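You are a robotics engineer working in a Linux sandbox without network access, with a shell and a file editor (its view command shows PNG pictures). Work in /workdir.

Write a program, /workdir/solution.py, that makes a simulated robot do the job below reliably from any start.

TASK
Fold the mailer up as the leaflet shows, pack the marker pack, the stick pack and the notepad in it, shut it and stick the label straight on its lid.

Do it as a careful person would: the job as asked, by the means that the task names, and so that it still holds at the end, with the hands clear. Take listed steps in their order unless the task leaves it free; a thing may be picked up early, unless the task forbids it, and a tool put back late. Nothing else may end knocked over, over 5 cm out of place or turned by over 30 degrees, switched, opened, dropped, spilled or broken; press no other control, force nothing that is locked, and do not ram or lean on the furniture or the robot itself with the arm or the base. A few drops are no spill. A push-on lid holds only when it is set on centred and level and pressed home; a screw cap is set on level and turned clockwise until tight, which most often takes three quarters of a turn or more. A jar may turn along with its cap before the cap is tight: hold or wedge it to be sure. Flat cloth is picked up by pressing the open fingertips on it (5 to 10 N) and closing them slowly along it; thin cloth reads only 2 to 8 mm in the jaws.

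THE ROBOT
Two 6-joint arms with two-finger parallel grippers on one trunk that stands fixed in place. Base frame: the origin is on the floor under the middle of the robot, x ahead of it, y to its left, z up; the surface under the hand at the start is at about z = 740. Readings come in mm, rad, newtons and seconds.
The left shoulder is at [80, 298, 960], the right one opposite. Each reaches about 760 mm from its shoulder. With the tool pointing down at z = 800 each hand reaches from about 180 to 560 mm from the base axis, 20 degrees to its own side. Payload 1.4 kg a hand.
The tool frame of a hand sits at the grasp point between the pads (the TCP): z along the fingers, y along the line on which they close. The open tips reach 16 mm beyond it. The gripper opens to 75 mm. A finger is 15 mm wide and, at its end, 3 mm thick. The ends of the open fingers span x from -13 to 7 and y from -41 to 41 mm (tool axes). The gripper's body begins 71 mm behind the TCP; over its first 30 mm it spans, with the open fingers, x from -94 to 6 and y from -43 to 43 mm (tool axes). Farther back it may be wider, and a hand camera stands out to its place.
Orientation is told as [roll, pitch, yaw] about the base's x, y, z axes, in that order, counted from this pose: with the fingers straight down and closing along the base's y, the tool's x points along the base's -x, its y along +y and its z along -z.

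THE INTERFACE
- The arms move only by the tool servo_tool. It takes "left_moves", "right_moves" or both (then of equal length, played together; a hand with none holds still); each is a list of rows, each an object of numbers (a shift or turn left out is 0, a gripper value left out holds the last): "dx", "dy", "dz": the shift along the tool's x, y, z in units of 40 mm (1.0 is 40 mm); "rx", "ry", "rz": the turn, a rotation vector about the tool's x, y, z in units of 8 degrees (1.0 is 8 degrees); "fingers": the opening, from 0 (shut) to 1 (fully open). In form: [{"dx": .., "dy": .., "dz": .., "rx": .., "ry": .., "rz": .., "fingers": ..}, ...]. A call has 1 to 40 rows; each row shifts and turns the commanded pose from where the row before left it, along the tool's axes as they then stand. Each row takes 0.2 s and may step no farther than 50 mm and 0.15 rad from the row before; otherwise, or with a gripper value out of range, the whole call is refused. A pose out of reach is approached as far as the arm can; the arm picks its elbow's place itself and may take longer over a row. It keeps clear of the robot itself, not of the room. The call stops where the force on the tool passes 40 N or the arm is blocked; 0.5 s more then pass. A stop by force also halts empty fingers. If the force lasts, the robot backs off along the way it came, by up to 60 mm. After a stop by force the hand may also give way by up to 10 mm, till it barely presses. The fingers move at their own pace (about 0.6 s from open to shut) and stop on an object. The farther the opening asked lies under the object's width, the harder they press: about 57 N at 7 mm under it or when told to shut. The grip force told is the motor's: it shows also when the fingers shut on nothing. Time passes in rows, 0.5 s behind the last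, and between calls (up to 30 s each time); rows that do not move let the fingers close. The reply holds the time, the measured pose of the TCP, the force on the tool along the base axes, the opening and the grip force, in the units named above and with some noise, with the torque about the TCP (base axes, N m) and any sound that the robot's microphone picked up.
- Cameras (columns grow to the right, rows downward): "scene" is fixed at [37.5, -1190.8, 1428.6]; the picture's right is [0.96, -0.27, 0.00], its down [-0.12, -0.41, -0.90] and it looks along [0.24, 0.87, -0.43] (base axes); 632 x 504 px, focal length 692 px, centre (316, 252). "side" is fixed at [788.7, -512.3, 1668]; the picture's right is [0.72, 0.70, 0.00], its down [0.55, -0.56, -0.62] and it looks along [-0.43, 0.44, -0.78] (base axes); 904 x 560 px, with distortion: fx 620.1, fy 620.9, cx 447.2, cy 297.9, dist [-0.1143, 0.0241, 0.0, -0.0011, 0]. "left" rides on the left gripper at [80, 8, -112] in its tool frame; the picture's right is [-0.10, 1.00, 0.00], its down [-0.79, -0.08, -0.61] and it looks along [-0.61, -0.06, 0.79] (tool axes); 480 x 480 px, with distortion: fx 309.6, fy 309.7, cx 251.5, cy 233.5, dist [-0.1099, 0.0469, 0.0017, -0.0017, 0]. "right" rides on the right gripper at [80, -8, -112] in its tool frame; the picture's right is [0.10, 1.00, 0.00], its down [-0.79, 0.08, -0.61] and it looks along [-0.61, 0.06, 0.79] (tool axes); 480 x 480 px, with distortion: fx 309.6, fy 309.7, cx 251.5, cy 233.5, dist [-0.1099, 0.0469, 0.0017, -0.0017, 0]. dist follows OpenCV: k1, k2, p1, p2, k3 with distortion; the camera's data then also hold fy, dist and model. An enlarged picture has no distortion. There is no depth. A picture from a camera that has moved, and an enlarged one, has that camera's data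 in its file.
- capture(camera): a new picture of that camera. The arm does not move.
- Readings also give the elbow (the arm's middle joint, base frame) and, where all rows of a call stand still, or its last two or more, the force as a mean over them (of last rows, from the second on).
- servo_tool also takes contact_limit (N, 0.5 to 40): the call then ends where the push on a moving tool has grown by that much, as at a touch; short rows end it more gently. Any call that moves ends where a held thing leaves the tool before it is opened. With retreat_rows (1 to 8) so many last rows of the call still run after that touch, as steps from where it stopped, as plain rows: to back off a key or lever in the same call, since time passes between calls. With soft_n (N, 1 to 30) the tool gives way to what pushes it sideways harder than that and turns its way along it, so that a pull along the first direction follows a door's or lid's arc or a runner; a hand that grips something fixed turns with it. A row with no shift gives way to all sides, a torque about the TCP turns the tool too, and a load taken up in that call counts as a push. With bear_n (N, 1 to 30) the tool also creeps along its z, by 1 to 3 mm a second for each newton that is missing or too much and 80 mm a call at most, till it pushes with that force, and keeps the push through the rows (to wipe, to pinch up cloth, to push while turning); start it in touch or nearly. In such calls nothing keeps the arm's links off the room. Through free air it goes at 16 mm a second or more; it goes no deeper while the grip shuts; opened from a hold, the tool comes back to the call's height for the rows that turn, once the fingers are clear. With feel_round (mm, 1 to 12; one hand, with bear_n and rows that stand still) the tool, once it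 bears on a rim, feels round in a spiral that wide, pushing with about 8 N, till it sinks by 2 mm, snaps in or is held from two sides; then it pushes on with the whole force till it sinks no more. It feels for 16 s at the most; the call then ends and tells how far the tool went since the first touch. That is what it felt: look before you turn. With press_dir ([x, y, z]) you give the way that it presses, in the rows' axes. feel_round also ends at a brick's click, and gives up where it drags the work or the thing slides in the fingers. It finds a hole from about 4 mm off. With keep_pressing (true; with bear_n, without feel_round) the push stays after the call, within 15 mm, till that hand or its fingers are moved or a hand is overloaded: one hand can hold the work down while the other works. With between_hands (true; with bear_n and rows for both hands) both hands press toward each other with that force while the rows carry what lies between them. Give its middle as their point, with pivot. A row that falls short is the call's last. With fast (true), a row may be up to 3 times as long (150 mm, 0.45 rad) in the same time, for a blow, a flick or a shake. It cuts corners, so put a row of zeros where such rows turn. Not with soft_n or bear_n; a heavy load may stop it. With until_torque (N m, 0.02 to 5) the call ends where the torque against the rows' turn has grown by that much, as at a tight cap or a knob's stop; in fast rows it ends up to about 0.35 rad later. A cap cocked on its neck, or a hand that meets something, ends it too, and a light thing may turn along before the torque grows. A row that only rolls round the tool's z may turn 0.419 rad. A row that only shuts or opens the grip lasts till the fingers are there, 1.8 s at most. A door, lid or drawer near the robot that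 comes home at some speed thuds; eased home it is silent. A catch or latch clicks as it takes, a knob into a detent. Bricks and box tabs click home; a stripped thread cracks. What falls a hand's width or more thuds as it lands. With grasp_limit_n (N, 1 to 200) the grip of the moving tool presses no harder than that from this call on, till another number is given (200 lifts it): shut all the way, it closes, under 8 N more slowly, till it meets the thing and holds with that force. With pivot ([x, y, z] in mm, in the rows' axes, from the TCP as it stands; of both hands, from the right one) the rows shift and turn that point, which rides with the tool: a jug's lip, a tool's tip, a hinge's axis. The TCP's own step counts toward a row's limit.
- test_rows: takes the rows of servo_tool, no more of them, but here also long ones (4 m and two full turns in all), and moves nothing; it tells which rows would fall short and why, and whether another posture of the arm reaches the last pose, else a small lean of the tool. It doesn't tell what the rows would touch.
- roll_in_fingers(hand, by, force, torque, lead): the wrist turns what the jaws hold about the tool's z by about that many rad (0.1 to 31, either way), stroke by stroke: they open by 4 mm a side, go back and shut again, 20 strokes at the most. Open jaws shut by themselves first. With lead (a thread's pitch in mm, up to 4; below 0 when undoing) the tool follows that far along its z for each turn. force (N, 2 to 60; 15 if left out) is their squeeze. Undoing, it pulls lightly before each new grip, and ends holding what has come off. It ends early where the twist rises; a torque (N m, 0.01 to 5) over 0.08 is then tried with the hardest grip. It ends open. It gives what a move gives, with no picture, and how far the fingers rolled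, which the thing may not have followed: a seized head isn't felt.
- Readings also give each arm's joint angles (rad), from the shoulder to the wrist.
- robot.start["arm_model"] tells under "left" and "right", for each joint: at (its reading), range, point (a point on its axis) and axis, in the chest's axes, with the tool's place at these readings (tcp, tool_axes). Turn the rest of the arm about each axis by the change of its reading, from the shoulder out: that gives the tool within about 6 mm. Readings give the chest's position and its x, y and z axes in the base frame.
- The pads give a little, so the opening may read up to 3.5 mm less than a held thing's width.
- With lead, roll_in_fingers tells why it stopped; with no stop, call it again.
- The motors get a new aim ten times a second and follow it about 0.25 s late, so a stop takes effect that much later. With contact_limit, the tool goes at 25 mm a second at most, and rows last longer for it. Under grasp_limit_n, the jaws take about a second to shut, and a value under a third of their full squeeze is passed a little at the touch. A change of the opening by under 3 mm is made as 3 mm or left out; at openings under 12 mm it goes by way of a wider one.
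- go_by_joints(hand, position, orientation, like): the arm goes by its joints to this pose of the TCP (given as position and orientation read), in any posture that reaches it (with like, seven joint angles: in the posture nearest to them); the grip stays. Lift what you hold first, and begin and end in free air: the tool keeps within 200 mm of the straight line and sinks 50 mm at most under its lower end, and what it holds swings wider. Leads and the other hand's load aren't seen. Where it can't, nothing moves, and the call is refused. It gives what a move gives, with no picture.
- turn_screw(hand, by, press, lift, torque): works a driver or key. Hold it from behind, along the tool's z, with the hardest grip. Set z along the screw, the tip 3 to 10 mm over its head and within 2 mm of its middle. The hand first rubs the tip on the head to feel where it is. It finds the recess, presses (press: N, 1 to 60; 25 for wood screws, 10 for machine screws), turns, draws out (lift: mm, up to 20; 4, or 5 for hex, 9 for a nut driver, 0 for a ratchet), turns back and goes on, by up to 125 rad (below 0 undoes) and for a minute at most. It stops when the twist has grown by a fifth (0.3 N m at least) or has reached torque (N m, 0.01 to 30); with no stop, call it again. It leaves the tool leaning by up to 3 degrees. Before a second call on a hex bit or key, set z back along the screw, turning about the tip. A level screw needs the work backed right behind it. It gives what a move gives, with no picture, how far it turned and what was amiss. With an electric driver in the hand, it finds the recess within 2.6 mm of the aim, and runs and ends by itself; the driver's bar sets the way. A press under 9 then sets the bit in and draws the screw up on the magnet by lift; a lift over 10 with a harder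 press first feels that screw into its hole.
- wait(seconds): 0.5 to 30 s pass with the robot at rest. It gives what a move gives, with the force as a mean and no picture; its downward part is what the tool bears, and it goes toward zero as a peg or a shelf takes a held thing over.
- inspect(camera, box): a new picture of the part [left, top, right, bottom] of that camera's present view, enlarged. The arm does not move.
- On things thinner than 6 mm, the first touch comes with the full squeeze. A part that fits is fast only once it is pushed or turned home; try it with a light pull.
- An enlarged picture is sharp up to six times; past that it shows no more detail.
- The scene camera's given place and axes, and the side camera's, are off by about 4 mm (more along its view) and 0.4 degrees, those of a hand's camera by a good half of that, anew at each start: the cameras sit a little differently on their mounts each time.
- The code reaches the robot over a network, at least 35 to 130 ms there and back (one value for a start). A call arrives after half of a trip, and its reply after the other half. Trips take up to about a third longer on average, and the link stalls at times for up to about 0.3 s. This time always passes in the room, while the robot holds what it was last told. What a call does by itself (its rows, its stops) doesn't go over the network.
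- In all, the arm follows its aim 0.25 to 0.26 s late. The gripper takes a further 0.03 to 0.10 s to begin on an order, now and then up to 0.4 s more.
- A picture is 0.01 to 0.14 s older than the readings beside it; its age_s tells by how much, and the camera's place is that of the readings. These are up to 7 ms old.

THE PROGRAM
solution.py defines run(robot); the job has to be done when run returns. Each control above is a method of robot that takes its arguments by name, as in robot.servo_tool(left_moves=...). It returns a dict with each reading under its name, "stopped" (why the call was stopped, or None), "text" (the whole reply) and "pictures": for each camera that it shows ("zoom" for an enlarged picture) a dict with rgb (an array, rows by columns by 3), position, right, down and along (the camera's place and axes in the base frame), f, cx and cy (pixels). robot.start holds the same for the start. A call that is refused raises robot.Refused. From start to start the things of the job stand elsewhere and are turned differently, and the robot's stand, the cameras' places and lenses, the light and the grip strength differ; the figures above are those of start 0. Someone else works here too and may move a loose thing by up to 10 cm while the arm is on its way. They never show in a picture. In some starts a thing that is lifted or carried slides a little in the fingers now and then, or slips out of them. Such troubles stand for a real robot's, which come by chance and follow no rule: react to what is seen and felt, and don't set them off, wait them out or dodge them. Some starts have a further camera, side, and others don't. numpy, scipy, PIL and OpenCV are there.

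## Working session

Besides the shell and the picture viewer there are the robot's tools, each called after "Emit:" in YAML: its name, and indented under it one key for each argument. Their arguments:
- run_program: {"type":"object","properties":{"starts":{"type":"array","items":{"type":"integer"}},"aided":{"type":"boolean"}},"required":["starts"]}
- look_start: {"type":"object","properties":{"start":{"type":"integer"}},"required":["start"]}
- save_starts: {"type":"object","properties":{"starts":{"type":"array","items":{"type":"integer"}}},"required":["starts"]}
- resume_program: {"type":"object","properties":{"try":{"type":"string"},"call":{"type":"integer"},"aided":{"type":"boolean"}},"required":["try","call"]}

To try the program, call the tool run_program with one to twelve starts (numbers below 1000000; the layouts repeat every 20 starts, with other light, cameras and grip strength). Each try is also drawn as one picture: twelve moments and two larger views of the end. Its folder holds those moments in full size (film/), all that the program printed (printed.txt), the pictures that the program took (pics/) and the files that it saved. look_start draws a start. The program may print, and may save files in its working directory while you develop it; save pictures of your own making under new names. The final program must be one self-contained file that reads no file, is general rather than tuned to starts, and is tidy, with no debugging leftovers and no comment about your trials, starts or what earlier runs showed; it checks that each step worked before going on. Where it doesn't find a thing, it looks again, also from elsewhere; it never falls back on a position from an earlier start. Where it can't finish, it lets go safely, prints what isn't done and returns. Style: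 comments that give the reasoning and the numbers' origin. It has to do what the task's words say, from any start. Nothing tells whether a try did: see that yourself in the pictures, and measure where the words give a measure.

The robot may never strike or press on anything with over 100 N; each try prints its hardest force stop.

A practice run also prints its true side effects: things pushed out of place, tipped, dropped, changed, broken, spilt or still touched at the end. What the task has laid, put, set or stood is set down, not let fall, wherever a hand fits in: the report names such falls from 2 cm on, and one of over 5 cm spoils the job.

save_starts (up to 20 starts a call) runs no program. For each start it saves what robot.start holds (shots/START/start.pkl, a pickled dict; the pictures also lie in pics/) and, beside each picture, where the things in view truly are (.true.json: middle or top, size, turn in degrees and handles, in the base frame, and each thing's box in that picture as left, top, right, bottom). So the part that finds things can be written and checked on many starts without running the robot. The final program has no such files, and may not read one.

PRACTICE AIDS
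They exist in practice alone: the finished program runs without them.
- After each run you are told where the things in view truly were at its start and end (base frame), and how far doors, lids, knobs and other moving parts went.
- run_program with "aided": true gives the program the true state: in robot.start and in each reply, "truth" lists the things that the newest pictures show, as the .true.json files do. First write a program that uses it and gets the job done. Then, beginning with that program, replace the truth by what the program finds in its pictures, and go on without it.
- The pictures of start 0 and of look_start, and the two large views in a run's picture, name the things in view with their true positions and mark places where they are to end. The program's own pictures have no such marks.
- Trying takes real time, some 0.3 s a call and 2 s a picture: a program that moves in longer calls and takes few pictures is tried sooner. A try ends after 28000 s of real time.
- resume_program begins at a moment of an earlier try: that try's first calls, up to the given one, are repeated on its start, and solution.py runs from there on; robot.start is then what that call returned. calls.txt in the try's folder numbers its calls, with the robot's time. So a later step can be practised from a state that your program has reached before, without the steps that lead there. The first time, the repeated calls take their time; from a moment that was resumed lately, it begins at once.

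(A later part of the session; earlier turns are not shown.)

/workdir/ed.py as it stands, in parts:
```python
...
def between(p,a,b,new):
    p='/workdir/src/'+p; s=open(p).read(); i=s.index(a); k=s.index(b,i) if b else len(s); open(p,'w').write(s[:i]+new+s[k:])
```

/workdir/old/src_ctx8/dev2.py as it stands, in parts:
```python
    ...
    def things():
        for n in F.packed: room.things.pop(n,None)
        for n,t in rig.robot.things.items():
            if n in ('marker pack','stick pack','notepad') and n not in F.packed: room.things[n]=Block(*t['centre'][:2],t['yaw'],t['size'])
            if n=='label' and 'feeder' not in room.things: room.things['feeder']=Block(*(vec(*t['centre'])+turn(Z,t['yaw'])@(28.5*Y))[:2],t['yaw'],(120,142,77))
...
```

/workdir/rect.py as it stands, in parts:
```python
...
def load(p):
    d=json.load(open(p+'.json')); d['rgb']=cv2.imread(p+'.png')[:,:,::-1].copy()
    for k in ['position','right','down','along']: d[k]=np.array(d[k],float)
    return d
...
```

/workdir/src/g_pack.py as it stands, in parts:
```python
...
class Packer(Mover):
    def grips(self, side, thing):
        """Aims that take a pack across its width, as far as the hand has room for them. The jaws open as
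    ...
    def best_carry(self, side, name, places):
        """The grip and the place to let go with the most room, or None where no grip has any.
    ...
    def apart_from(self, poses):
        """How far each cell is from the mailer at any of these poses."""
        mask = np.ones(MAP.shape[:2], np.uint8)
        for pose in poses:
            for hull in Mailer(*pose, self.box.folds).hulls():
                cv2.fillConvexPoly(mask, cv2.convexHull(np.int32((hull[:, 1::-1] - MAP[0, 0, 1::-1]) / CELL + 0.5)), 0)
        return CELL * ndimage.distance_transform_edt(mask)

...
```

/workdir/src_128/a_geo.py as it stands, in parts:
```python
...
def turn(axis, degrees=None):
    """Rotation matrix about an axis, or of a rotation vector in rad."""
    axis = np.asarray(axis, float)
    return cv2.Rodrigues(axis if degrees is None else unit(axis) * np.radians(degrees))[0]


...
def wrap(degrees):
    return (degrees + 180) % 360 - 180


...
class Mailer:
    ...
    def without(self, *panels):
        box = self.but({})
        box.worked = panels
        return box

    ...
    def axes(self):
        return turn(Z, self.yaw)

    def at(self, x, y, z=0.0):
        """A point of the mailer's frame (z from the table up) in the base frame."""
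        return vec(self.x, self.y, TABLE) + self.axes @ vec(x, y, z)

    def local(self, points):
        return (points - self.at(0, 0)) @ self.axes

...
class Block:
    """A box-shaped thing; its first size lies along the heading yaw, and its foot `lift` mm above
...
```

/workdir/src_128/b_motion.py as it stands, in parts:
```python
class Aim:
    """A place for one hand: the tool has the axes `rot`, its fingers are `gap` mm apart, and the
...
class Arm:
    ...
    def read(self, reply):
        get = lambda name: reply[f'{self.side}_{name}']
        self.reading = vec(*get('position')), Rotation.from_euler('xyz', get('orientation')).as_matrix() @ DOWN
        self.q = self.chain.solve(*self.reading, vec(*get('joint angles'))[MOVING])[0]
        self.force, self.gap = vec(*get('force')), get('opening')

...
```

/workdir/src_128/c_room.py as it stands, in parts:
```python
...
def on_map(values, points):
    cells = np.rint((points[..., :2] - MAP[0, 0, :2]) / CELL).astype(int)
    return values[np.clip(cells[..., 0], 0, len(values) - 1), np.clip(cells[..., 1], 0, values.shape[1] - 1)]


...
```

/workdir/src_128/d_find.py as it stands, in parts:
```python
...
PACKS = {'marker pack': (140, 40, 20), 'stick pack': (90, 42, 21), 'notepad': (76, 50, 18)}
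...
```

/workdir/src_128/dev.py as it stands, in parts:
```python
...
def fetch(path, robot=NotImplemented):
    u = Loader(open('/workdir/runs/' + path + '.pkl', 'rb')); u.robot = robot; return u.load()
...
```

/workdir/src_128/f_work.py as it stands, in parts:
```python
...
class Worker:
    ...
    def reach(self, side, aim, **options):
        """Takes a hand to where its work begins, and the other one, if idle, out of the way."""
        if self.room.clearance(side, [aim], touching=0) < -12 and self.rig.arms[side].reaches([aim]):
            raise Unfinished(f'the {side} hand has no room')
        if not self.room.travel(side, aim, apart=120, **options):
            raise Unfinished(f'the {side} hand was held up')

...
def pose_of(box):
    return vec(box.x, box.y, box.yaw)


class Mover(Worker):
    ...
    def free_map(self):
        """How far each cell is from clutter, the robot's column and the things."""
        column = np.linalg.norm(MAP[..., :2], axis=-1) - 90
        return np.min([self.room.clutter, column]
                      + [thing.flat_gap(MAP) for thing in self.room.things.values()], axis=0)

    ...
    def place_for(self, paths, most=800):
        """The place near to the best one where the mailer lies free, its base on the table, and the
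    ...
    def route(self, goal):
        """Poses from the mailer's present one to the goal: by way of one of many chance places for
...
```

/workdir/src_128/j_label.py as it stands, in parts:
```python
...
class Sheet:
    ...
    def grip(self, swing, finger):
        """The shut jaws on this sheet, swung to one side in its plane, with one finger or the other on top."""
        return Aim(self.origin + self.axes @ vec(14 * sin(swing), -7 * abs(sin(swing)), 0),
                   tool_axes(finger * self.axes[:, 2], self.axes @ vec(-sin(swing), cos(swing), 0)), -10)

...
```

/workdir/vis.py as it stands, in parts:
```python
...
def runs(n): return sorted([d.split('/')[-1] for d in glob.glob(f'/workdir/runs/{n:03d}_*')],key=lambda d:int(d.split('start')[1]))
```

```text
start 221: the program ran to its end; ended at 2010 s after 1041 calls; force stops 0; side effects: none; picture: runs/128_start221/film.png
truly, at the start (base frame, mm): mailer middle [437.0, -112.0, 741.0], turned 2.0 degrees; marker pack middle [487.0, 335.0, 750.0], turned 25.0 degrees; mailer inside top [437.0, -108.0, 743.0], turned 2.0 degrees; stick pack middle [247.0, 209.0, 750.0], turned 148.0 degrees; notepad middle [266.0, 430.0, 749.0], turned -51.0 degrees; label middle [256.0, -389.0, 815.0], turned -79.0 degrees; mailer left outer wall middle [301.0, -117.0, 741.0], turned to 0.0 degrees (shut 90.0, open 0.0); mailer left wall top middle [265.0, -118.0, 741.0], turned to 0.0 degrees (shut 90.0, open 0.0); mailer left inner wall middle [230.0, -119.0, 741.0], turned to 0.0 degrees (shut 90.0, open 0.0); mailer left back ear middle [305.0, -21.0, 741.0], turned to 0.0 degrees (shut 90.0, open 0.0); mailer left front ear middle [312.0, -211.0, 741.0], turned to -0.0 degrees (shut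 90.0, open 0.0); mailer back wall middle [434.0, -15.0, 741.0], turned to -0.0 degrees (shut 90.0, open 0.0); mailer front wall middle [441.0, -208.0, 741.0], turned to 0.0 degrees (shut 90.0, open 0.0); mailer left lid wing middle [314.0, 77.0, 741.0], turned to 0.0 degrees (shut 90.0, open 0.0); mailer tuck flap middle [427.0, 171.0, 741.0], turned to -0.0 degrees (shut 90.0, open 0.0); mailer lid middle [430.0, 80.0, 741.0], turned to 0.0 degrees (shut 90.0, open 0.0)
truly, at the end (base frame, mm): mailer middle [446.0, 3.0, 741.0], turned -73.0 degrees; marker pack middle [476.0, 16.0, 753.0], turned -73.0 degrees; mailer inside top [450.0, 4.0, 743.0], turned -73.0 degrees; stick pack middle [428.0, -3.0, 753.0], turned 107.0 degrees; notepad middle [449.0, 3.0, 773.0], turned 106.0 degrees; label middle [452.0, -13.0, 806.0], turned -70.0 degrees; label feeder middle [296.0, -382.0, 777.0], turned -79.0 degrees; mailer left wall top middle [417.0, 99.0, 806.0], turned to 92.9 degrees (shut 90.0, open 0.0); mailer left front ear middle [383.0, 89.0, 773.0], turned to 89.6 degrees (shut 90.0, open 0.0); mailer left outer wall middle [416.0, 102.0, 774.0], turned to 89.6 degrees (shut 90.0, open 0.0); mailer left inner wall middle [418.0, 95.0, 774.0], turned to 86.4 degrees (shut 90.0, open 0.0); mailer left lid wing middle [420.0, 90.0, 780.0], turned to 93.6 degrees (shut 90.0, open 0.0); mailer left back ear middle [450.0, 109.0, 772.0], turned to 89.6 degrees (shut 90.0, open 0.0); mailer right front ear middle [441.0, -103.0, 773.0], turned to 89.6 degrees (shut 90.0, open 0.0); mailer right wall top middle [475.0, -93.0, 806.0], turned to 92.6 degrees (shut 90.0, open 0.0); mailer right outer wall middle [476.0, -96.0, 774.0], turned to 89.6 degrees (shut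 90.0, open 0.0)
truly, parts that move: mailer left outer wall turns from 90 (shut) to 0 (open) degrees: 0 at the start, 0 to 90.5 on the way, 89.6 at the end; mailer left wall top turns from 90 (shut) to 0 (open) degrees: 0 at the start, -0.1 to 94 on the way, 92.9 at the end; mailer left inner wall turns from 90 (shut) to 0 (open) degrees: 0 at the start, 0 to 128.7 on the way, 86.4 at the end; mailer left back ear turns from 90 (shut) to 0 (open) degrees: 0 at the start, 0 to 158.5 on the way, 89.6 at the end; mailer left front ear turns from 90 (shut) to 0 (open) degrees: -0 at the start, -42.8 to 158.1 on the way, 89.6 at the end; mailer back wall turns from 90 (shut) to 0 (open) degrees: -0 at the start, -0 to 91 on the way, 90.7 at the end; mailer front wall turns from 90 (shut) to 0 (open) degrees: 0 at the start, 0 to 150.6 on the way, 89.4 at the end; mailer left lid wing turns from 90 (shut) to 0 (open) degrees: 0 at the start, 0 to 158.1 on the way, 93.6 at the end
The label is 3 mm from its place and 3 degrees askew.
The mailer is folded, packed, shut and labelled.

start 222: the program ran to its end; ended at 1952 s after 973 calls; force stops 0; side effects: none; picture: runs/128_start222/film.png
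truly, at the start (base frame, mm): mailer middle [383.0, 50.0, 741.0], turned -91.0 degrees; marker pack middle [549.0, 373.0, 750.0], turned 176.0 degrees; mailer inside top [387.0, 50.0, 743.0], turned -91.0 degrees; stick pack middle [503.0, 534.0, 750.0], turned -147.0 degrees; notepad middle [352.0, 505.0, 749.0], turned 48.0 degrees; label middle [478.0, -359.0, 815.0], turned -59.0 degrees; mailer left inner wall middle [386.0, 257.0, 741.0], turned to 0.0 degrees (shut 90.0, open 0.0); mailer left wall top middle [385.0, 221.0, 741.0], turned to 0.0 degrees (shut 90.0, open 0.0); label feeder middle [513.0, -338.0, 777.0], turned -59.0 degrees; mailer left outer wall middle [385.0, 186.0, 741.0], turned to 0.0 degrees (shut 90.0, open 0.0); mailer left front ear middle [290.0, 180.0, 741.0], turned to -0.0 degrees (shut 90.0, open 0.0); mailer left back ear middle [480.0, 177.0, 741.0], turned to 0.0 degrees (shut 90.0, open 0.0); mailer right inner wall middle [380.0, -158.0, 741.0], turned to 0.0 degrees (shut 90.0, open 0.0); mailer right wall top middle [380.0, -122.0, 741.0], turned to 0.0 degrees (shut 90.0, open 0.0); mailer left lid wing middle [577.0, 163.0, 741.0], turned to 0.0 degrees (shut 90.0, open 0.0); mailer right front ear middle [286.0, -78.0, 741.0], turned to -0.0 degrees (shut 90.0, open 0.0)
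truly, at the end (base frame, mm): mailer middle [433.0, -42.0, 741.0], turned -73.0 degrees; marker pack middle [466.0, -35.0, 753.0], turned 106.0 degrees; mailer inside top [437.0, -41.0, 743.0], turned -73.0 degrees; stick pack middle [415.0, -50.0, 753.0], turned 105.0 degrees; notepad middle [430.0, -43.0, 773.0], turned -75.0 degrees; label middle [436.0, -60.0, 806.0], turned -74.0 degrees; label feeder middle [513.0, -338.0, 777.0], turned -59.0 degrees; mailer right front ear middle [428.0, -148.0, 773.0], turned to 89.6 degrees (shut 90.0, open 0.0); mailer right wall top middle [462.0, -138.0, 807.0], turned to 87.1 degrees (shut 90.0, open 0.0); mailer right outer wall middle [463.0, -141.0, 774.0], turned to 89.6 degrees (shut 90.0, open 0.0); mailer right inner wall middle [461.0, -134.0, 775.0], turned to 92.2 degrees (shut 90.0, open 0.0); mailer right lid wing middle [459.0, -129.0, 780.0], turned to 93.3 degrees (shut 90.0, open 0.0); mailer left wall top middle [404.0, 54.0, 807.0], turned to 87.1 degrees (shut 90.0, open 0.0); mailer front wall middle [371.0, -61.0, 774.0], turned to 89.3 degrees (shut 90.0, open 0.0); mailer tuck flap middle [374.0, -60.0, 773.0], turned to 88.5 degrees (shut 90.0, open 0.0); mailer right back ear middle [495.0, -128.0, 772.0], turned to 89.6 degrees (shut 90.0, open 0.0)
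truly, parts that move: mailer left inner wall turns from 90 (shut) to 0 (open) degrees: 0 at the start, 0 to 128.5 on the way, 92.2 at the end; mailer left wall top turns from 90 (shut) to 0 (open) degrees: 0 at the start, 0 to 88.5 on the way, 87.1 at the end; mailer left outer wall turns from 90 (shut) to 0 (open) degrees: 0 at the start, 0 to 90.5 on the way, 89.6 at the end; mailer left front ear turns from 90 (shut) to 0 (open) degrees: -0 at the start, -28.8 to 158.1 on the way, 89.6 at the end; mailer left back ear turns from 90 (shut) to 0 (open) degrees: 0 at the start, 0 to 159.1 on the way, 89.6 at the end; mailer right inner wall turns from 90 (shut) to 0 (open) degrees: 0 at the start, 0 to 125.9 on the way, 92.2 at the end; mailer right wall top turns from 90 (shut) to 0 (open) degrees: 0 at the start, 0 to 88.5 on the way, 87.1 at the end; mailer left lid wing turns from 90 (shut) to 0 (open) degrees: 0 at the start, 0 to 159.8 on the way, 94.9 at the end
The label is 1 mm from its place and 1 degrees askew.
The mailer is folded, packed, shut and labelled.

start 223: the program ran to its end; ended at 1969 s after 1033 calls; force stops 0; side effects: none; picture: runs/128_start223/film.png
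truly, at the start (base frame, mm): mailer middle [466.0, -85.0, 741.0], turned -114.0 degrees; marker pack middle [701.0, 332.0, 750.0], turned 63.0 degrees; mailer inside top [469.0, -87.0, 743.0], turned -114.0 degrees; stick pack middle [558.0, 290.0, 750.0], turned 19.0 degrees; notepad middle [425.0, 200.0, 749.0], turned 117.0 degrees; label middle [405.0, -471.0, 815.0], turned -52.0 degrees; label feeder middle [437.0, -447.0, 777.0], turned -52.0 degrees; mailer right inner wall middle [382.0, -275.0, 741.0], turned to 0.0 degrees (shut 90.0, open 0.0); mailer right wall top middle [396.0, -242.0, 741.0], turned to 0.0 degrees (shut 90.0, open 0.0); mailer right outer wall middle [411.0, -210.0, 741.0], turned to 0.0 degrees (shut 90.0, open 0.0); mailer right back ear middle [501.0, -241.0, 741.0], turned to 0.0 degrees (shut 90.0, open 0.0); mailer right front ear middle [327.0, -165.0, 741.0], turned to -0.0 degrees (shut 90.0, open 0.0); mailer right lid wing middle [595.0, -269.0, 741.0], turned to 0.0 degrees (shut 90.0, open 0.0)
truly, at the end (base frame, mm): mailer middle [446.0, 25.0, 741.0], turned -75.0 degrees; marker pack middle [478.0, 29.0, 753.0], turned -76.0 degrees; mailer inside top [450.0, 26.0, 743.0], turned -75.0 degrees; stick pack middle [426.0, 20.0, 753.0], turned -75.0 degrees; notepad middle [442.0, 23.0, 773.0], turned -75.0 degrees; label middle [454.0, -1.0, 806.0], turned -75.0 degrees; label feeder middle [437.0, -447.0, 777.0], turned -52.0 degrees; mailer left wall top middle [420.0, 121.0, 806.0], turned to 91.8 degrees (shut 90.0, open 0.0); mailer left front ear middle [386.0, 112.0, 773.0], turned to 89.6 degrees (shut 90.0, open 0.0); mailer left outer wall middle [419.0, 125.0, 774.0], turned to 89.6 degrees (shut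 90.0, open 0.0); mailer left inner wall middle [421.0, 118.0, 774.0], turned to 87.5 degrees (shut 90.0, open 0.0); mailer left lid wing middle [423.0, 111.0, 780.0], turned to 95.4 degrees (shut 90.0, open 0.0); mailer left back ear middle [453.0, 130.0, 772.0], turned to 89.6 degrees (shut 90.0, open 0.0); mailer right front ear middle [438.0, -81.0, 773.0], turned to 89.6 degrees (shut 90.0, open 0.0); mailer right wall top middle [472.0, -72.0, 807.0], turned to 88.0 degrees (shut 90.0, open 0.0); mailer right outer wall middle [473.0, -75.0, 774.0], turned to 89.6 degrees (shut 90.0, open 0.0)
truly, parts that move: mailer right inner wall turns from 90 (shut) to 0 (open) degrees: 0 at the start, -0.1 to 128.5 on the way, 91.4 at the end; mailer right wall top turns from 90 (shut) to 0 (open) degrees: 0 at the start, 0 to 89.4 on the way, 88 at the end; mailer right outer wall turns from 90 (shut) to 0 (open) degrees: 0 at the start, 0 to 90.5 on the way, 89.6 at the end; mailer right back ear turns from 90 (shut) to 0 (open) degrees: 0 at the start, 0 to 160.7 on the way, 89.6 at the end; mailer right front ear turns from 90 (shut) to 0 (open) degrees: -0 at the start, -36.2 to 156.3 on the way, 89.6 at the end; mailer right lid wing turns from 90 (shut) to 0 (open) degrees: 0 at the start, 0 to 160 on the way, 95 at the end; mailer left front ear turns from 90 (shut) to 0 (open) degrees: -0 at the start, -36.2 to 156.9 on the way, 89.6 at the end; mailer front wall turns from 90 (shut) to 0 (open) degrees: 0 at the start, 0 to 149 on the way, 89.4 at the end
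The label is 5 mm from its place and 0 degrees askew.
The mailer is folded, packed, shut and labelled.
```

```bash
cd /workdir && cmp solution.py real_128.py && echo same && python3 - <<'EOF'
import glob,json,cv2,numpy as np
ims=[]
for s in range(212,224):
    d=f'runs/128_start{s}/pics/'
    fs=sorted(glob.glob(d+'*_right.png'),key=lambda f:int(f.split('/')[-1].split('_')[0]))
    im=cv2.resize(cv2.imread(fs[-1]),(300,300)); cv2.putText(im,str(s),(3,16),0,.6,(0,255,255),2); ims.append(im)
cv2.imwrite('v/end.png',np.vstack([np.hstack(ims[i:i+4]) for i in range(0,12,4)]))
d='runs/128_start213'
t={int(l.split()[0]):float(l.split()[1]) for l in open(d+'/calls.txt') if l[0].isdigit()}
fs=sorted(glob.glob(d+'/pics/*_left.png'),key=lambda f:int(f.split('/')[-1].split('_')[0]))
for f in fs:
    n=int(f.split('/')[-1].split('_')[0]); j=json.load(open(f[:-4]+'.json'))
    if 130<n<300 or 680<n<980: print(n,t.get(n),np.round(j.get('position')).astype(int),np.round(j.get('along'),2))
EOF
```

```text
same
137 220.6 [238 276 941] [ 0.16 -0.63 -0.76]
151 238.9 [236 275 871] [ 0.16 -0.62 -0.77]
167 266.9 [ 242  399 1121] [ 0.58 -0.04 -0.81]
171 270.5 [279 170 943] [ 0.64 -0.14 -0.76]
186 289.6 [279 159 875] [ 0.63 -0.09 -0.77]
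195 308.9 [ 235  164 1123] [ 0.59 -0.08 -0.8 ]
198 311.3 [282 148 943] [ 0.65 -0.03 -0.76]
224 360.7 [ 315  402 1123] [ 0.66 -0.07 -0.74]
241 387.3 [ 341  292 1114] [ 0.71 -0.07 -0.7 ]
257 413.5 [ 313  292 1123] [ 0.67 -0.06 -0.74]
273 441.2 [ 294  282 1114] [ 0.62 -0.06 -0.78]
291 468.8 [ 262  250 1121] [ 0.59 -0.07 -0.8 ]
683 1232.8 [ 185  226 1008] [ 0.76 -0.43 -0.49]
699 1262.8 [256 380 944] [ 0.43 -0.87 -0.22]
741 1348.0 [255 128 946] [ 0.44 -0.88 -0.18]
755 1372.8 [ 252   92 1034] [ 0.77 -0.43 -0.47]
783 1427.4 [ 220   97 1032] [ 0.75 -0.44 -0.48]
812 1487.4 [ 296  194 1029] [ 0.38 -0.79 -0.49]
849 1534.8 [477 288 987] [-0.16 -0.96 -0.24]
857 1544.1 [262 314 941] [ 0.08  0.65 -0.76]
870 1564.4 [255 315 872] [ 0.1   0.64 -0.77]
876 1572.1 [405  61 978] [ 0.24 -0.63 -0.74]
892 1598.4 [ 298  190 1007] [ 0.39 -0.78 -0.49]
901 1616.5 [ 268  -10 1060] [ 0.69 -0.07 -0.72]
904 1622.6 [404 401 947] [ 0.62 -0.06 -0.78]
918 1648.7 [408 402 878] [ 0.62 -0.11 -0.78]
921 1652.5 [387  63 978] [ 0.01 -0.62 -0.78]
934 1674.2 [ 301  188 1005] [ 0.39 -0.79 -0.48]
944 1684.9 [ 265   -9 1064] [ 0.69 -0.07 -0.72]
947 1690.8 [396 315 946] [-0.2   0.59 -0.78]
960 1714.6 [397 315 875] [-0.22  0.58 -0.79]
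966 1723.7 [ 302  186 1005] [ 0.38 -0.79 -0.47]
975 1744.4 [ 267   -9 1062] [ 0.69 -0.07 -0.72]
978 1751.4 [ 242  402 1119] [ 0.58 -0.07 -0.81]
```

View /workdir/v/end.png

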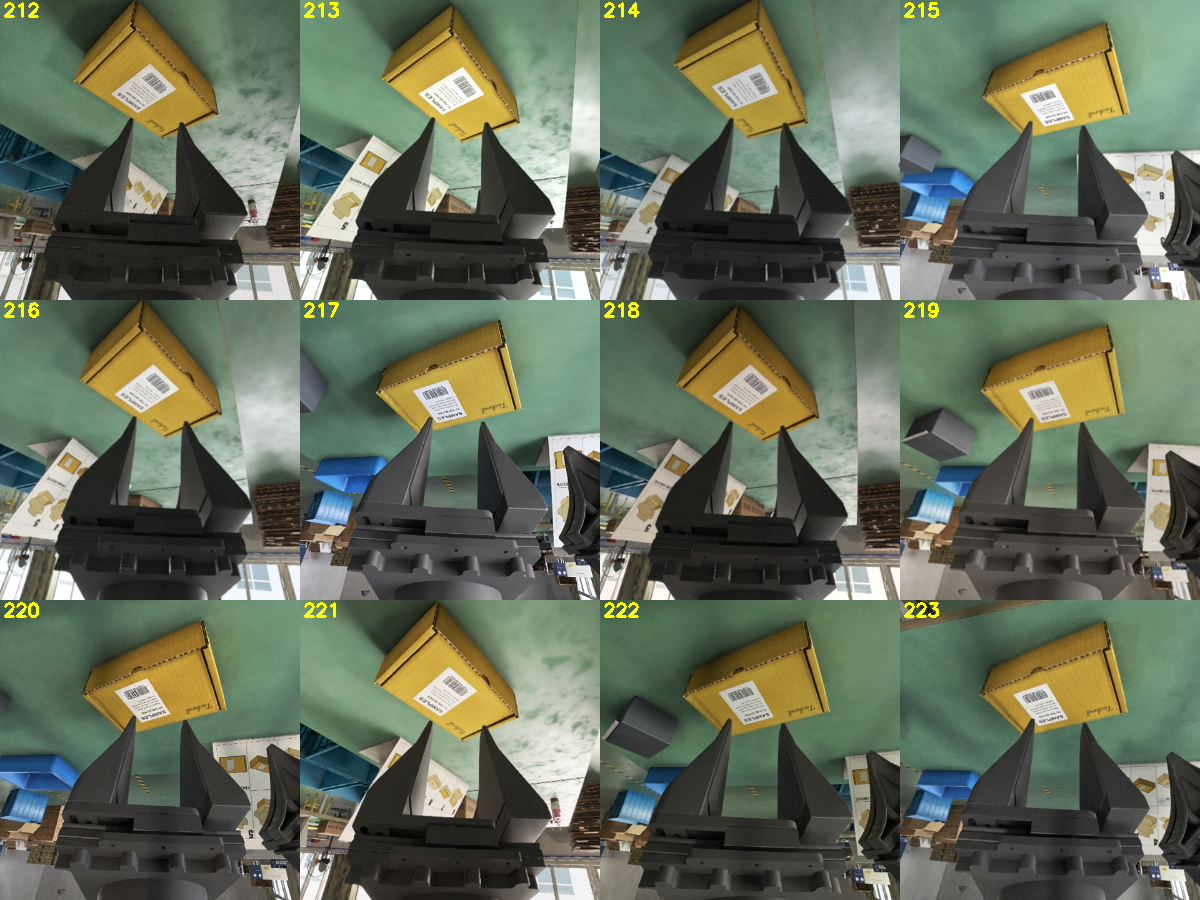

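```bash
cd /workdir && python3 - <<'EOF'
import glob,json,cv2,numpy as np
d='runs/128_start213'
fs=sorted(glob.glob(d+'/pics/*_left.png'),key=lambda f:int(f.split('/')[-1].split('_')[0]))
ims=[]
for f in fs:
    n=int(f.split('/')[-1].split('_')[0])
    if 220<n<440 and len(ims)<15:
        j=json.load(open(f[:-4]+'.json')); print(n,np.round(j['position']).astype(int),end='; ')
        im=cv2.resize(cv2.imread(f)[:360,40:440],(267,240)); cv2.putText(im,str(n),(3,16),0,.6,(0,255,255),2); ims.append(im)
ims+=[ims[0]*0]*(-len(ims)%5)
cv2.imwrite('v/a.png',np.vstack([np.hstack(ims[i:i+5]) for i in range(0,len(ims),5)]))
EOF
grep -n "def best" -A22 src/c_room.py; grep -n "def clearance" -A30 src/c_room.py
```

```text
224 [ 315  402 1123]; 241 [ 341  292 1114]; 257 [ 313  292 1123]; 273 [ 294  282 1114]; 291 [ 262  250 1121]; 308 [ 292  272 1114]; 325 [ 262  258 1119]; 342 [ 292  274 1114]; 347 [ 379   21 1006]; 356 [440 236 968]; 369 [432 229 896]; 383 [ 142  403 1121]; 386 [ 382   20 1005]; 404 [466 187 922]; 425 [ 415  214 1006]; 83:    def best(self, side, plans, boxes=(), other=None, enough=np.inf, **options):
84-        """Of several lists of aims for one job, the first with enough room or else the one with the most."""
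85-        best = plans[0], -np.inf
86-        for plan in plans:
87-            room = self.clearance(side, plan, boxes, other, floor=best[1], **options)
88-            if room > best[1]:
89-                best = plan, room
90-            if room >= enough:
91-                break
92-        return best
93-
94-    def park(self, side, gap=None):
95-        """A place out to the hand's own side, above all that stands on the table."""
96-        gap = self.rig.arms[side].aim.gap if gap is None else gap
97-        return Aim((290, 330 if side == 'left' else -330, TABLE + 190), DOWN, gap)
98-
99-    def make_way(self, side, aims, margin):
100-        """Parks the other hand, unless it holds the mailer, if it is near these aims."""
101-        other = OTHER[side]
102-        if (other not in self.holding and np.linalg.norm(self.rig.arms[other].aim.at - self.park(other).at) > 10
103-                and arms_gap(self.rig.arms[side].sweep(aims), self.rig.arms[other].sweep()) < margin):
104-            self.travel(other, self.park(other), apart=0)
105-
74:    def clearance(self, side, aims, boxes=(), other=None, touching=45, floor=-np.inf):
75-        """The least of those gaps. The count ends early once it is under the floor."""
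76-        least = np.inf
77-        for gap in self.gaps(side, aims, boxes, other, touching):
78-            least = min(least, gap)
79-            if least <= floor:
80-                break
81-        return least
82-
83-    def best(self, side, plans, boxes=(), other=None, enough=np.inf, **options):
84-        """Of several lists of aims for one job, the first with enough room or else the one with the most."""
85-        best = plans[0], -np.inf
86-        for plan in plans:
87-            room = self.clearance(side, plan, boxes, other, floor=best[1], **options)
88-            if room > best[1]:
89-                best = plan, room
90-            if room >= enough:
91-                break
92-        return best
93-
94-    def park(self, side, gap=None):
95-        """A place out to the hand's own side, above all that stands on the table."""
96-        gap = self.rig.arms[side].aim.gap if gap is None else gap
97-        return Aim((290, 330 if side == 'left' else -330, TABLE + 190), DOWN, gap)
98-
99-    def make_way(self, side, aims, margin):
100-        """Parks the other hand, unless it holds the mailer, if it is near these aims."""
101-        other = OTHER[side]
102-        if (other not in self.holding and np.linalg.norm(self.rig.arms[other].aim.at - self.park(other).at) > 10
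103-                and arms_gap(self.rig.arms[side].sweep(aims), self.rig.arms[other].sweep()) < margin):
104-            self.travel(other, self.park(other), apart=0)
```

View /workdir/v/a.png

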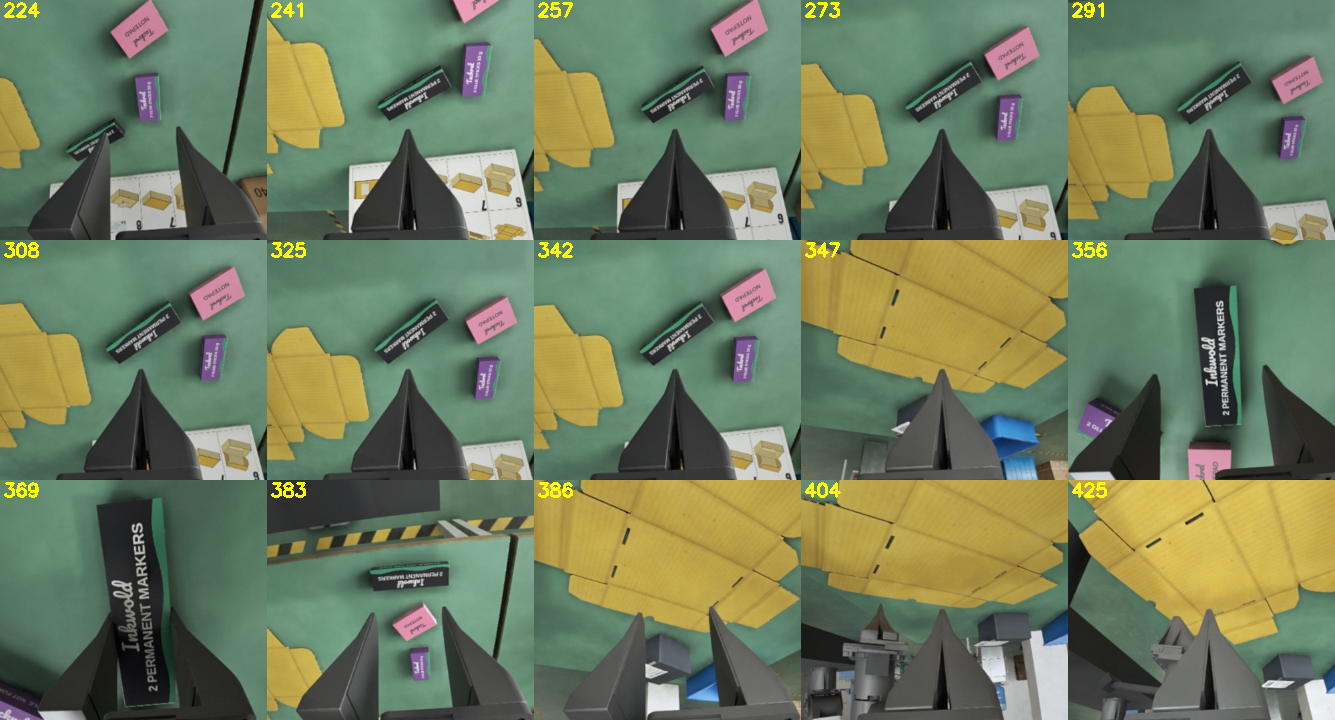

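```bash
cd /workdir && export OMP_NUM_THREADS=1 OPENBLAS_NUM_THREADS=1 && ls runs/125_start193/*.pkl | head -3 && cat > /tmp/t1.py <<'EOF'
exec(open('/workdir/vis.py').read())
rig, room, eyes, spy = fetch('125_start193/cp_survey')
p = Packer(rig, room, eyes)
with room.without(*PACKS):
    goal = p.place_for(tray_paths, most=120)
    poses = np.vstack([pose_of(p.box), p.route(goal)])
way = poses[np.linalg.norm((poses - poses[0]) * (1, 1, 3), axis=1) > 10]
apart = np.minimum(p.apart_from(np.vstack([way, poses[-1]])) - 15, p.apart_from(poses[-1:]) - 55)
print({k: (round(v.x), round(v.y), round(v.yaw)) for k, v in room.things.items()})
name = 'marker pack'
for note, stick in (((350, 410, -50), (470, 410, 0)), ((370, 410, -60), (470, 410, 0)), ((350, 390, -60), (470, 390, 0)), ((330, 410, -60), (450, 410, 0)),((390, 410, -60), (490, 410, 0))):
    room.things['notepad'] = Block(*note, PACKS['notepad']); room.things['stick pack'] = Block(*stick, PACKS['stick pack'])
    thing = room.things[name]
    with room.without(name):
        free = np.min([apart - 12, p.free_map() - 35, room.green - 10], axis=0)
    spots = [Block(x, y, yaw, thing.size) for x in range(230, 600, 20) for y in range(150, 620, 20) for yaw in range(0, 180, 30)]
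    cost = lambda own: 10 * max(0, -on_map(free, own.rim).min()) + np.hypot(own.x - 380, own.y - 400) / 2 + np.hypot(own.x - thing.x, own.y - thing.y) / 4 + abs(wrap(2 * (own.yaw - thing.yaw))) / 6
    out = []
    for spot in sorted(spots, key=cost)[:6]:
        places = lambda thing, grip: [Aim(spot.at(*thing.local(grip.at)), spot.axes @ turn(Z, yaw) @ thing.axes.T @ grip.rot, grip.gap) for yaw in (0, 180)]
        with room.without(name): n = len(p.grips('left', thing)); m = len(p.grips('left', spot))
        out.append((spot.x, spot.y, spot.yaw, round(cost(spot)), n, m, bool(p.best_carry('left', name, places))))
    print(note, stick, out)
EOF
timeout 500 python3 /tmp/t1.py
```

```text
runs/125_start193/cp_be+.pkl
runs/125_start193/cp_be-.pkl
runs/125_start193/cp_check.pkl
{'feeder': (543, -423, 247), 'marker pack': (581, 270, 123), 'stick pack': (363, 162, 172), 'notepad': (258, 208, 111)}
(350, 410, -50) (470, 410, 0) [(570, 290, 150, 125, 3, 2, True), (590, 310, 120, 125, 3, 4, True), (570, 310, 90, 126, 3, 8, True), (570, 330, 90, 127, 3, 9, True), (550, 330, 0, 128, 3, 2, True), (570, 350, 90, 129, 3, 7, True)]
(370, 410, -60) (470, 410, 0) [(570, 290, 150, 125, 3, 2, True), (590, 310, 120, 125, 3, 4, True), (570, 310, 90, 126, 3, 8, True), (570, 330, 90, 127, 3, 9, True), (550, 330, 0, 128, 3, 2, True), (570, 350, 90, 129, 3, 7, True)]
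(350, 390, -60) (470, 390, 0) [(570, 310, 90, 126, 3, 8, True), (570, 330, 90, 127, 3, 9, True), (570, 350, 90, 129, 3, 7, True), (570, 370, 90, 132, 3, 7, True), (590, 290, 150, 133, 3, 2, True), (470, 470, 0, 133, 3, 3, True)]
(330, 410, -60) (450, 410, 0) [(570, 310, 120, 116, 3, 4, True), (550, 330, 90, 120, 3, 9, True), (550, 310, 90, 120, 3, 9, True), (550, 350, 90, 121, 3, 9, True), (550, 370, 90, 123, 3, 9, True), (570, 290, 150, 125, 3, 2, True)]
(390, 410, -60) (490, 410, 0) [(570, 290, 150, 125, 3, 2, True), (290, 410, 120, 127, 3, 10, True), (550, 330, 0, 128, 3, 2, True), (590, 290, 150, 133, 3, 2, True), (570, 310, 0, 135, 3, 2, True), (590, 310, 90, 135, 3, 0, False)]
```

```bash
cd /workdir && export OMP_NUM_THREADS=1 OPENBLAS_NUM_THREADS=1 && cat > /tmp/e4.py <<'EOF'
exec(open('ed.py').read())
between('g_pack.py', "    def set_aside(self, name, apart):", "            def places(thing, grip):\n                return [Aim(spot.at", '''    def spot_for(self, name, apart):
        """A place on free table where the map `apart` is above 0, near the pack and near the middle of
        the left hand's reach. Most of the ten grips have to be possible there, so that one of them also
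        serves where the pack now lies."""
        room, thing = self.room, self.room.things[name]

        def cost(spot):
            return (10 * max(0, -on_map(free, spot.rim).min()) + np.hypot(spot.x - 380, spot.y - 400) / 2
                    + np.hypot(spot.x - thing.x, spot.y - thing.y) / 4 + abs(wrap(2 * (spot.yaw - thing.yaw))) / 6)

        with room.without(name):
            free = np.min([apart - 12, self.free_map() - 35, room.green - 10], axis=0)
            spots = sorted((Block(x, y, yaw, thing.size) for x in range(230, 600, 20) for y in range(150, 620, 20)
                            for yaw in range(0, 180, 30)), key=cost)
            return next((spot for spot in spots[:40] if len(self.grips('left', spot)) > 5), spots[0])

    def set_aside(self, name, apart):
        """Sets a pack down on free table, if it lies where the map `apart` is below 0."""
        room = self.room
        for failed in range(3):
            if on_map(apart, room.things[name].rim).min() >= 0:
                return
            spot = self.spot_for(name, apart)

''')
EOF
python3 /tmp/e4.py && sed -n '/def spot_for/,/def lay_out/p' src/g_pack.py | tail -22 && cat > /tmp/t2.py <<'EOF'
exec(open('/workdir/vis.py').read())
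done = set()
for r in runs(125) + runs(124):
    lay = int(r.split('start')[1]) % 20
    if lay in done or lay % 2 != int(sys.argv[1]): continue
    done.add(lay)
    rig, room, eyes, spy = fetch(r + '/cp_survey'); p = Packer(rig, room, eyes)
    with room.without(*PACKS):
        goal = p.place_for(tray_paths, most=120); poses = np.vstack([pose_of(p.box), p.route(goal)])
    way = poses[np.linalg.norm((poses - poses[0]) * (1, 1, 3), axis=1) > 10]
    apart = np.minimum(p.apart_from(np.vstack([way, poses[-1]])) - 15, p.apart_from(poses[-1:]) - 55); out = []
    for name in sorted(PACKS, key=lambda name: room.things[name].x):
        thing = room.things[name]
        if on_map(apart, thing.rim).min() >= 0: continue
        t0 = time.process_time(); spot = p.spot_for(name, apart); dt = time.process_time() - t0
        places = lambda thing, grip: [Aim(spot.at(*thing.local(grip.at)), spot.axes @ turn(Z, yaw) @ thing.axes.T @ grip.rot, grip.gap) for yaw in (0, 180)]
        with room.without(name): n, m = len(p.grips('left', thing)), len(p.grips('left', spot))
        out.append(f"{name[:3]} ({thing.x:.0f},{thing.y:.0f})g{n}->({spot.x},{spot.y},{spot.yaw})g{m} ap{on_map(apart, spot.rim).min():.0f} {'ok' if p.best_carry('left', name, places) else 'NONE'} {dt:.0f}s")
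        room.things[name] = spot
    print(lay, ' | '.join(out), flush=True)
EOF
(timeout 560 python3 /tmp/t2.py 0 > /tmp/o0 2>&1 & timeout 560 python3 /tmp/t2.py 1 > /tmp/o1 2>&1; wait); cat /tmp/o0 /tmp/o1 | sort -n
```

```text
            free = np.min([apart - 12, self.free_map() - 35, room.green - 10], axis=0)
            spots = sorted((Block(x, y, yaw, thing.size) for x in range(230, 600, 20) for y in range(150, 620, 20)
                            for yaw in range(0, 180, 30)), key=cost)
            return next((spot for spot in spots[:40] if len(self.grips('left', spot)) > 5), spots[0])

    def set_aside(self, name, apart):
        """Sets a pack down on free table, if it lies where the map `apart` is below 0."""
        room = self.room
        for failed in range(3):
            if on_map(apart, room.things[name].rim).min() >= 0:
                return
            spot = self.spot_for(name, apart)

            def places(thing, grip):
                return [Aim(spot.at(*thing.local(grip.at)), spot.axes @ turn(Z, yaw) @ thing.axes.T @ grip.rot,
                            grip.gap) for yaw in (0, 180)]

            if self.carry(name, places, wary=not failed):
                room.things[name] = spot
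            self.eyes.find_pack(name, self.hand_for(name))

    def lay_out(self):
0 not (357,301)g4->(370,390,120)g8 ap30 ok 2s | sti (460,260)g6->(470,370,90)g10 ap20 ok 0s | mar (564,258)g5->(550,370,90)g7 ap19 ok 1s
1 sti (244,210)g2->(370,410,90)g8 ap55 ok 1s | mar (482,343)g3->(450,410,90)g9 ap30 ok 1s
2 
3 not (424,203)g6->(390,390,120)g9 ap35 ok 0s | sti (554,294)g3->(490,370,90)g10 ap15 ok 3s
4 not (232,399)g1->(230,590,120)g7 ap133 ok 1s
5 not (684,225)g0->(410,470,120)g9 ap25 NONE 1s
6 
7 sti (568,285)g2->(510,390,120)g6 ap14 ok 0s
8 not (300,242)g3->(450,390,90)g9 ap13 ok 2s | sti (310,375)g5->(350,410,90)g8 ap20 ok 0s
9 sti (330,263)g10->(370,390,90)g9 ap30 ok 1s | not (602,157)g1->(470,390,120)g7 ap40 ok 0s
10 mar (379,365)g5->(410,450,120)g10 ap25 ok 1s | not (573,275)g2->(530,330,120)g6 ap12 ok 1s
11 
12 sti (200,310)g0->(370,450,90)g8 ap20 NONE 0s
13 not (258,208)g1->(370,390,120)g9 ap35 ok 1s | sti (363,162)g4->(470,390,120)g8 ap37 ok 1s | mar (581,270)g2->(550,410,120)g6 ap96 ok 1s
14 
15 not (380,300)g9->(390,390,90)g8 ap40 ok 0s | sti (480,265)g3->(470,370,90)g9 ap18 ok 1s | mar (615,170)g1->(310,410,90)g7 ap30 ok 1s
16 sti (383,360)g8->(390,430,120)g10 ap25 ok 1s | not (674,265)g0->(490,430,120)g8 ap21 NONE 1s
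17 mar (395,386)g9->(390,430,90)g9 ap20 ok 0s
18 not (337,301)g6->(370,370,120)g9 ap15 ok 0s
19 
```

```bash
cd /workdir && ./mk.sh src/[a-c]_*.py src/d_eye.py src/d_find.py src/[e-k]_*.py && python3 undef.py solution.py | grep undefined; awk 'length>120' solution.py | wc -l; grep -ciE "truth|pickle|imwrite|debug|TODO" solution.py; cp solution.py real_129.py; cp -r src src_129
```

```text
built
0
0
```

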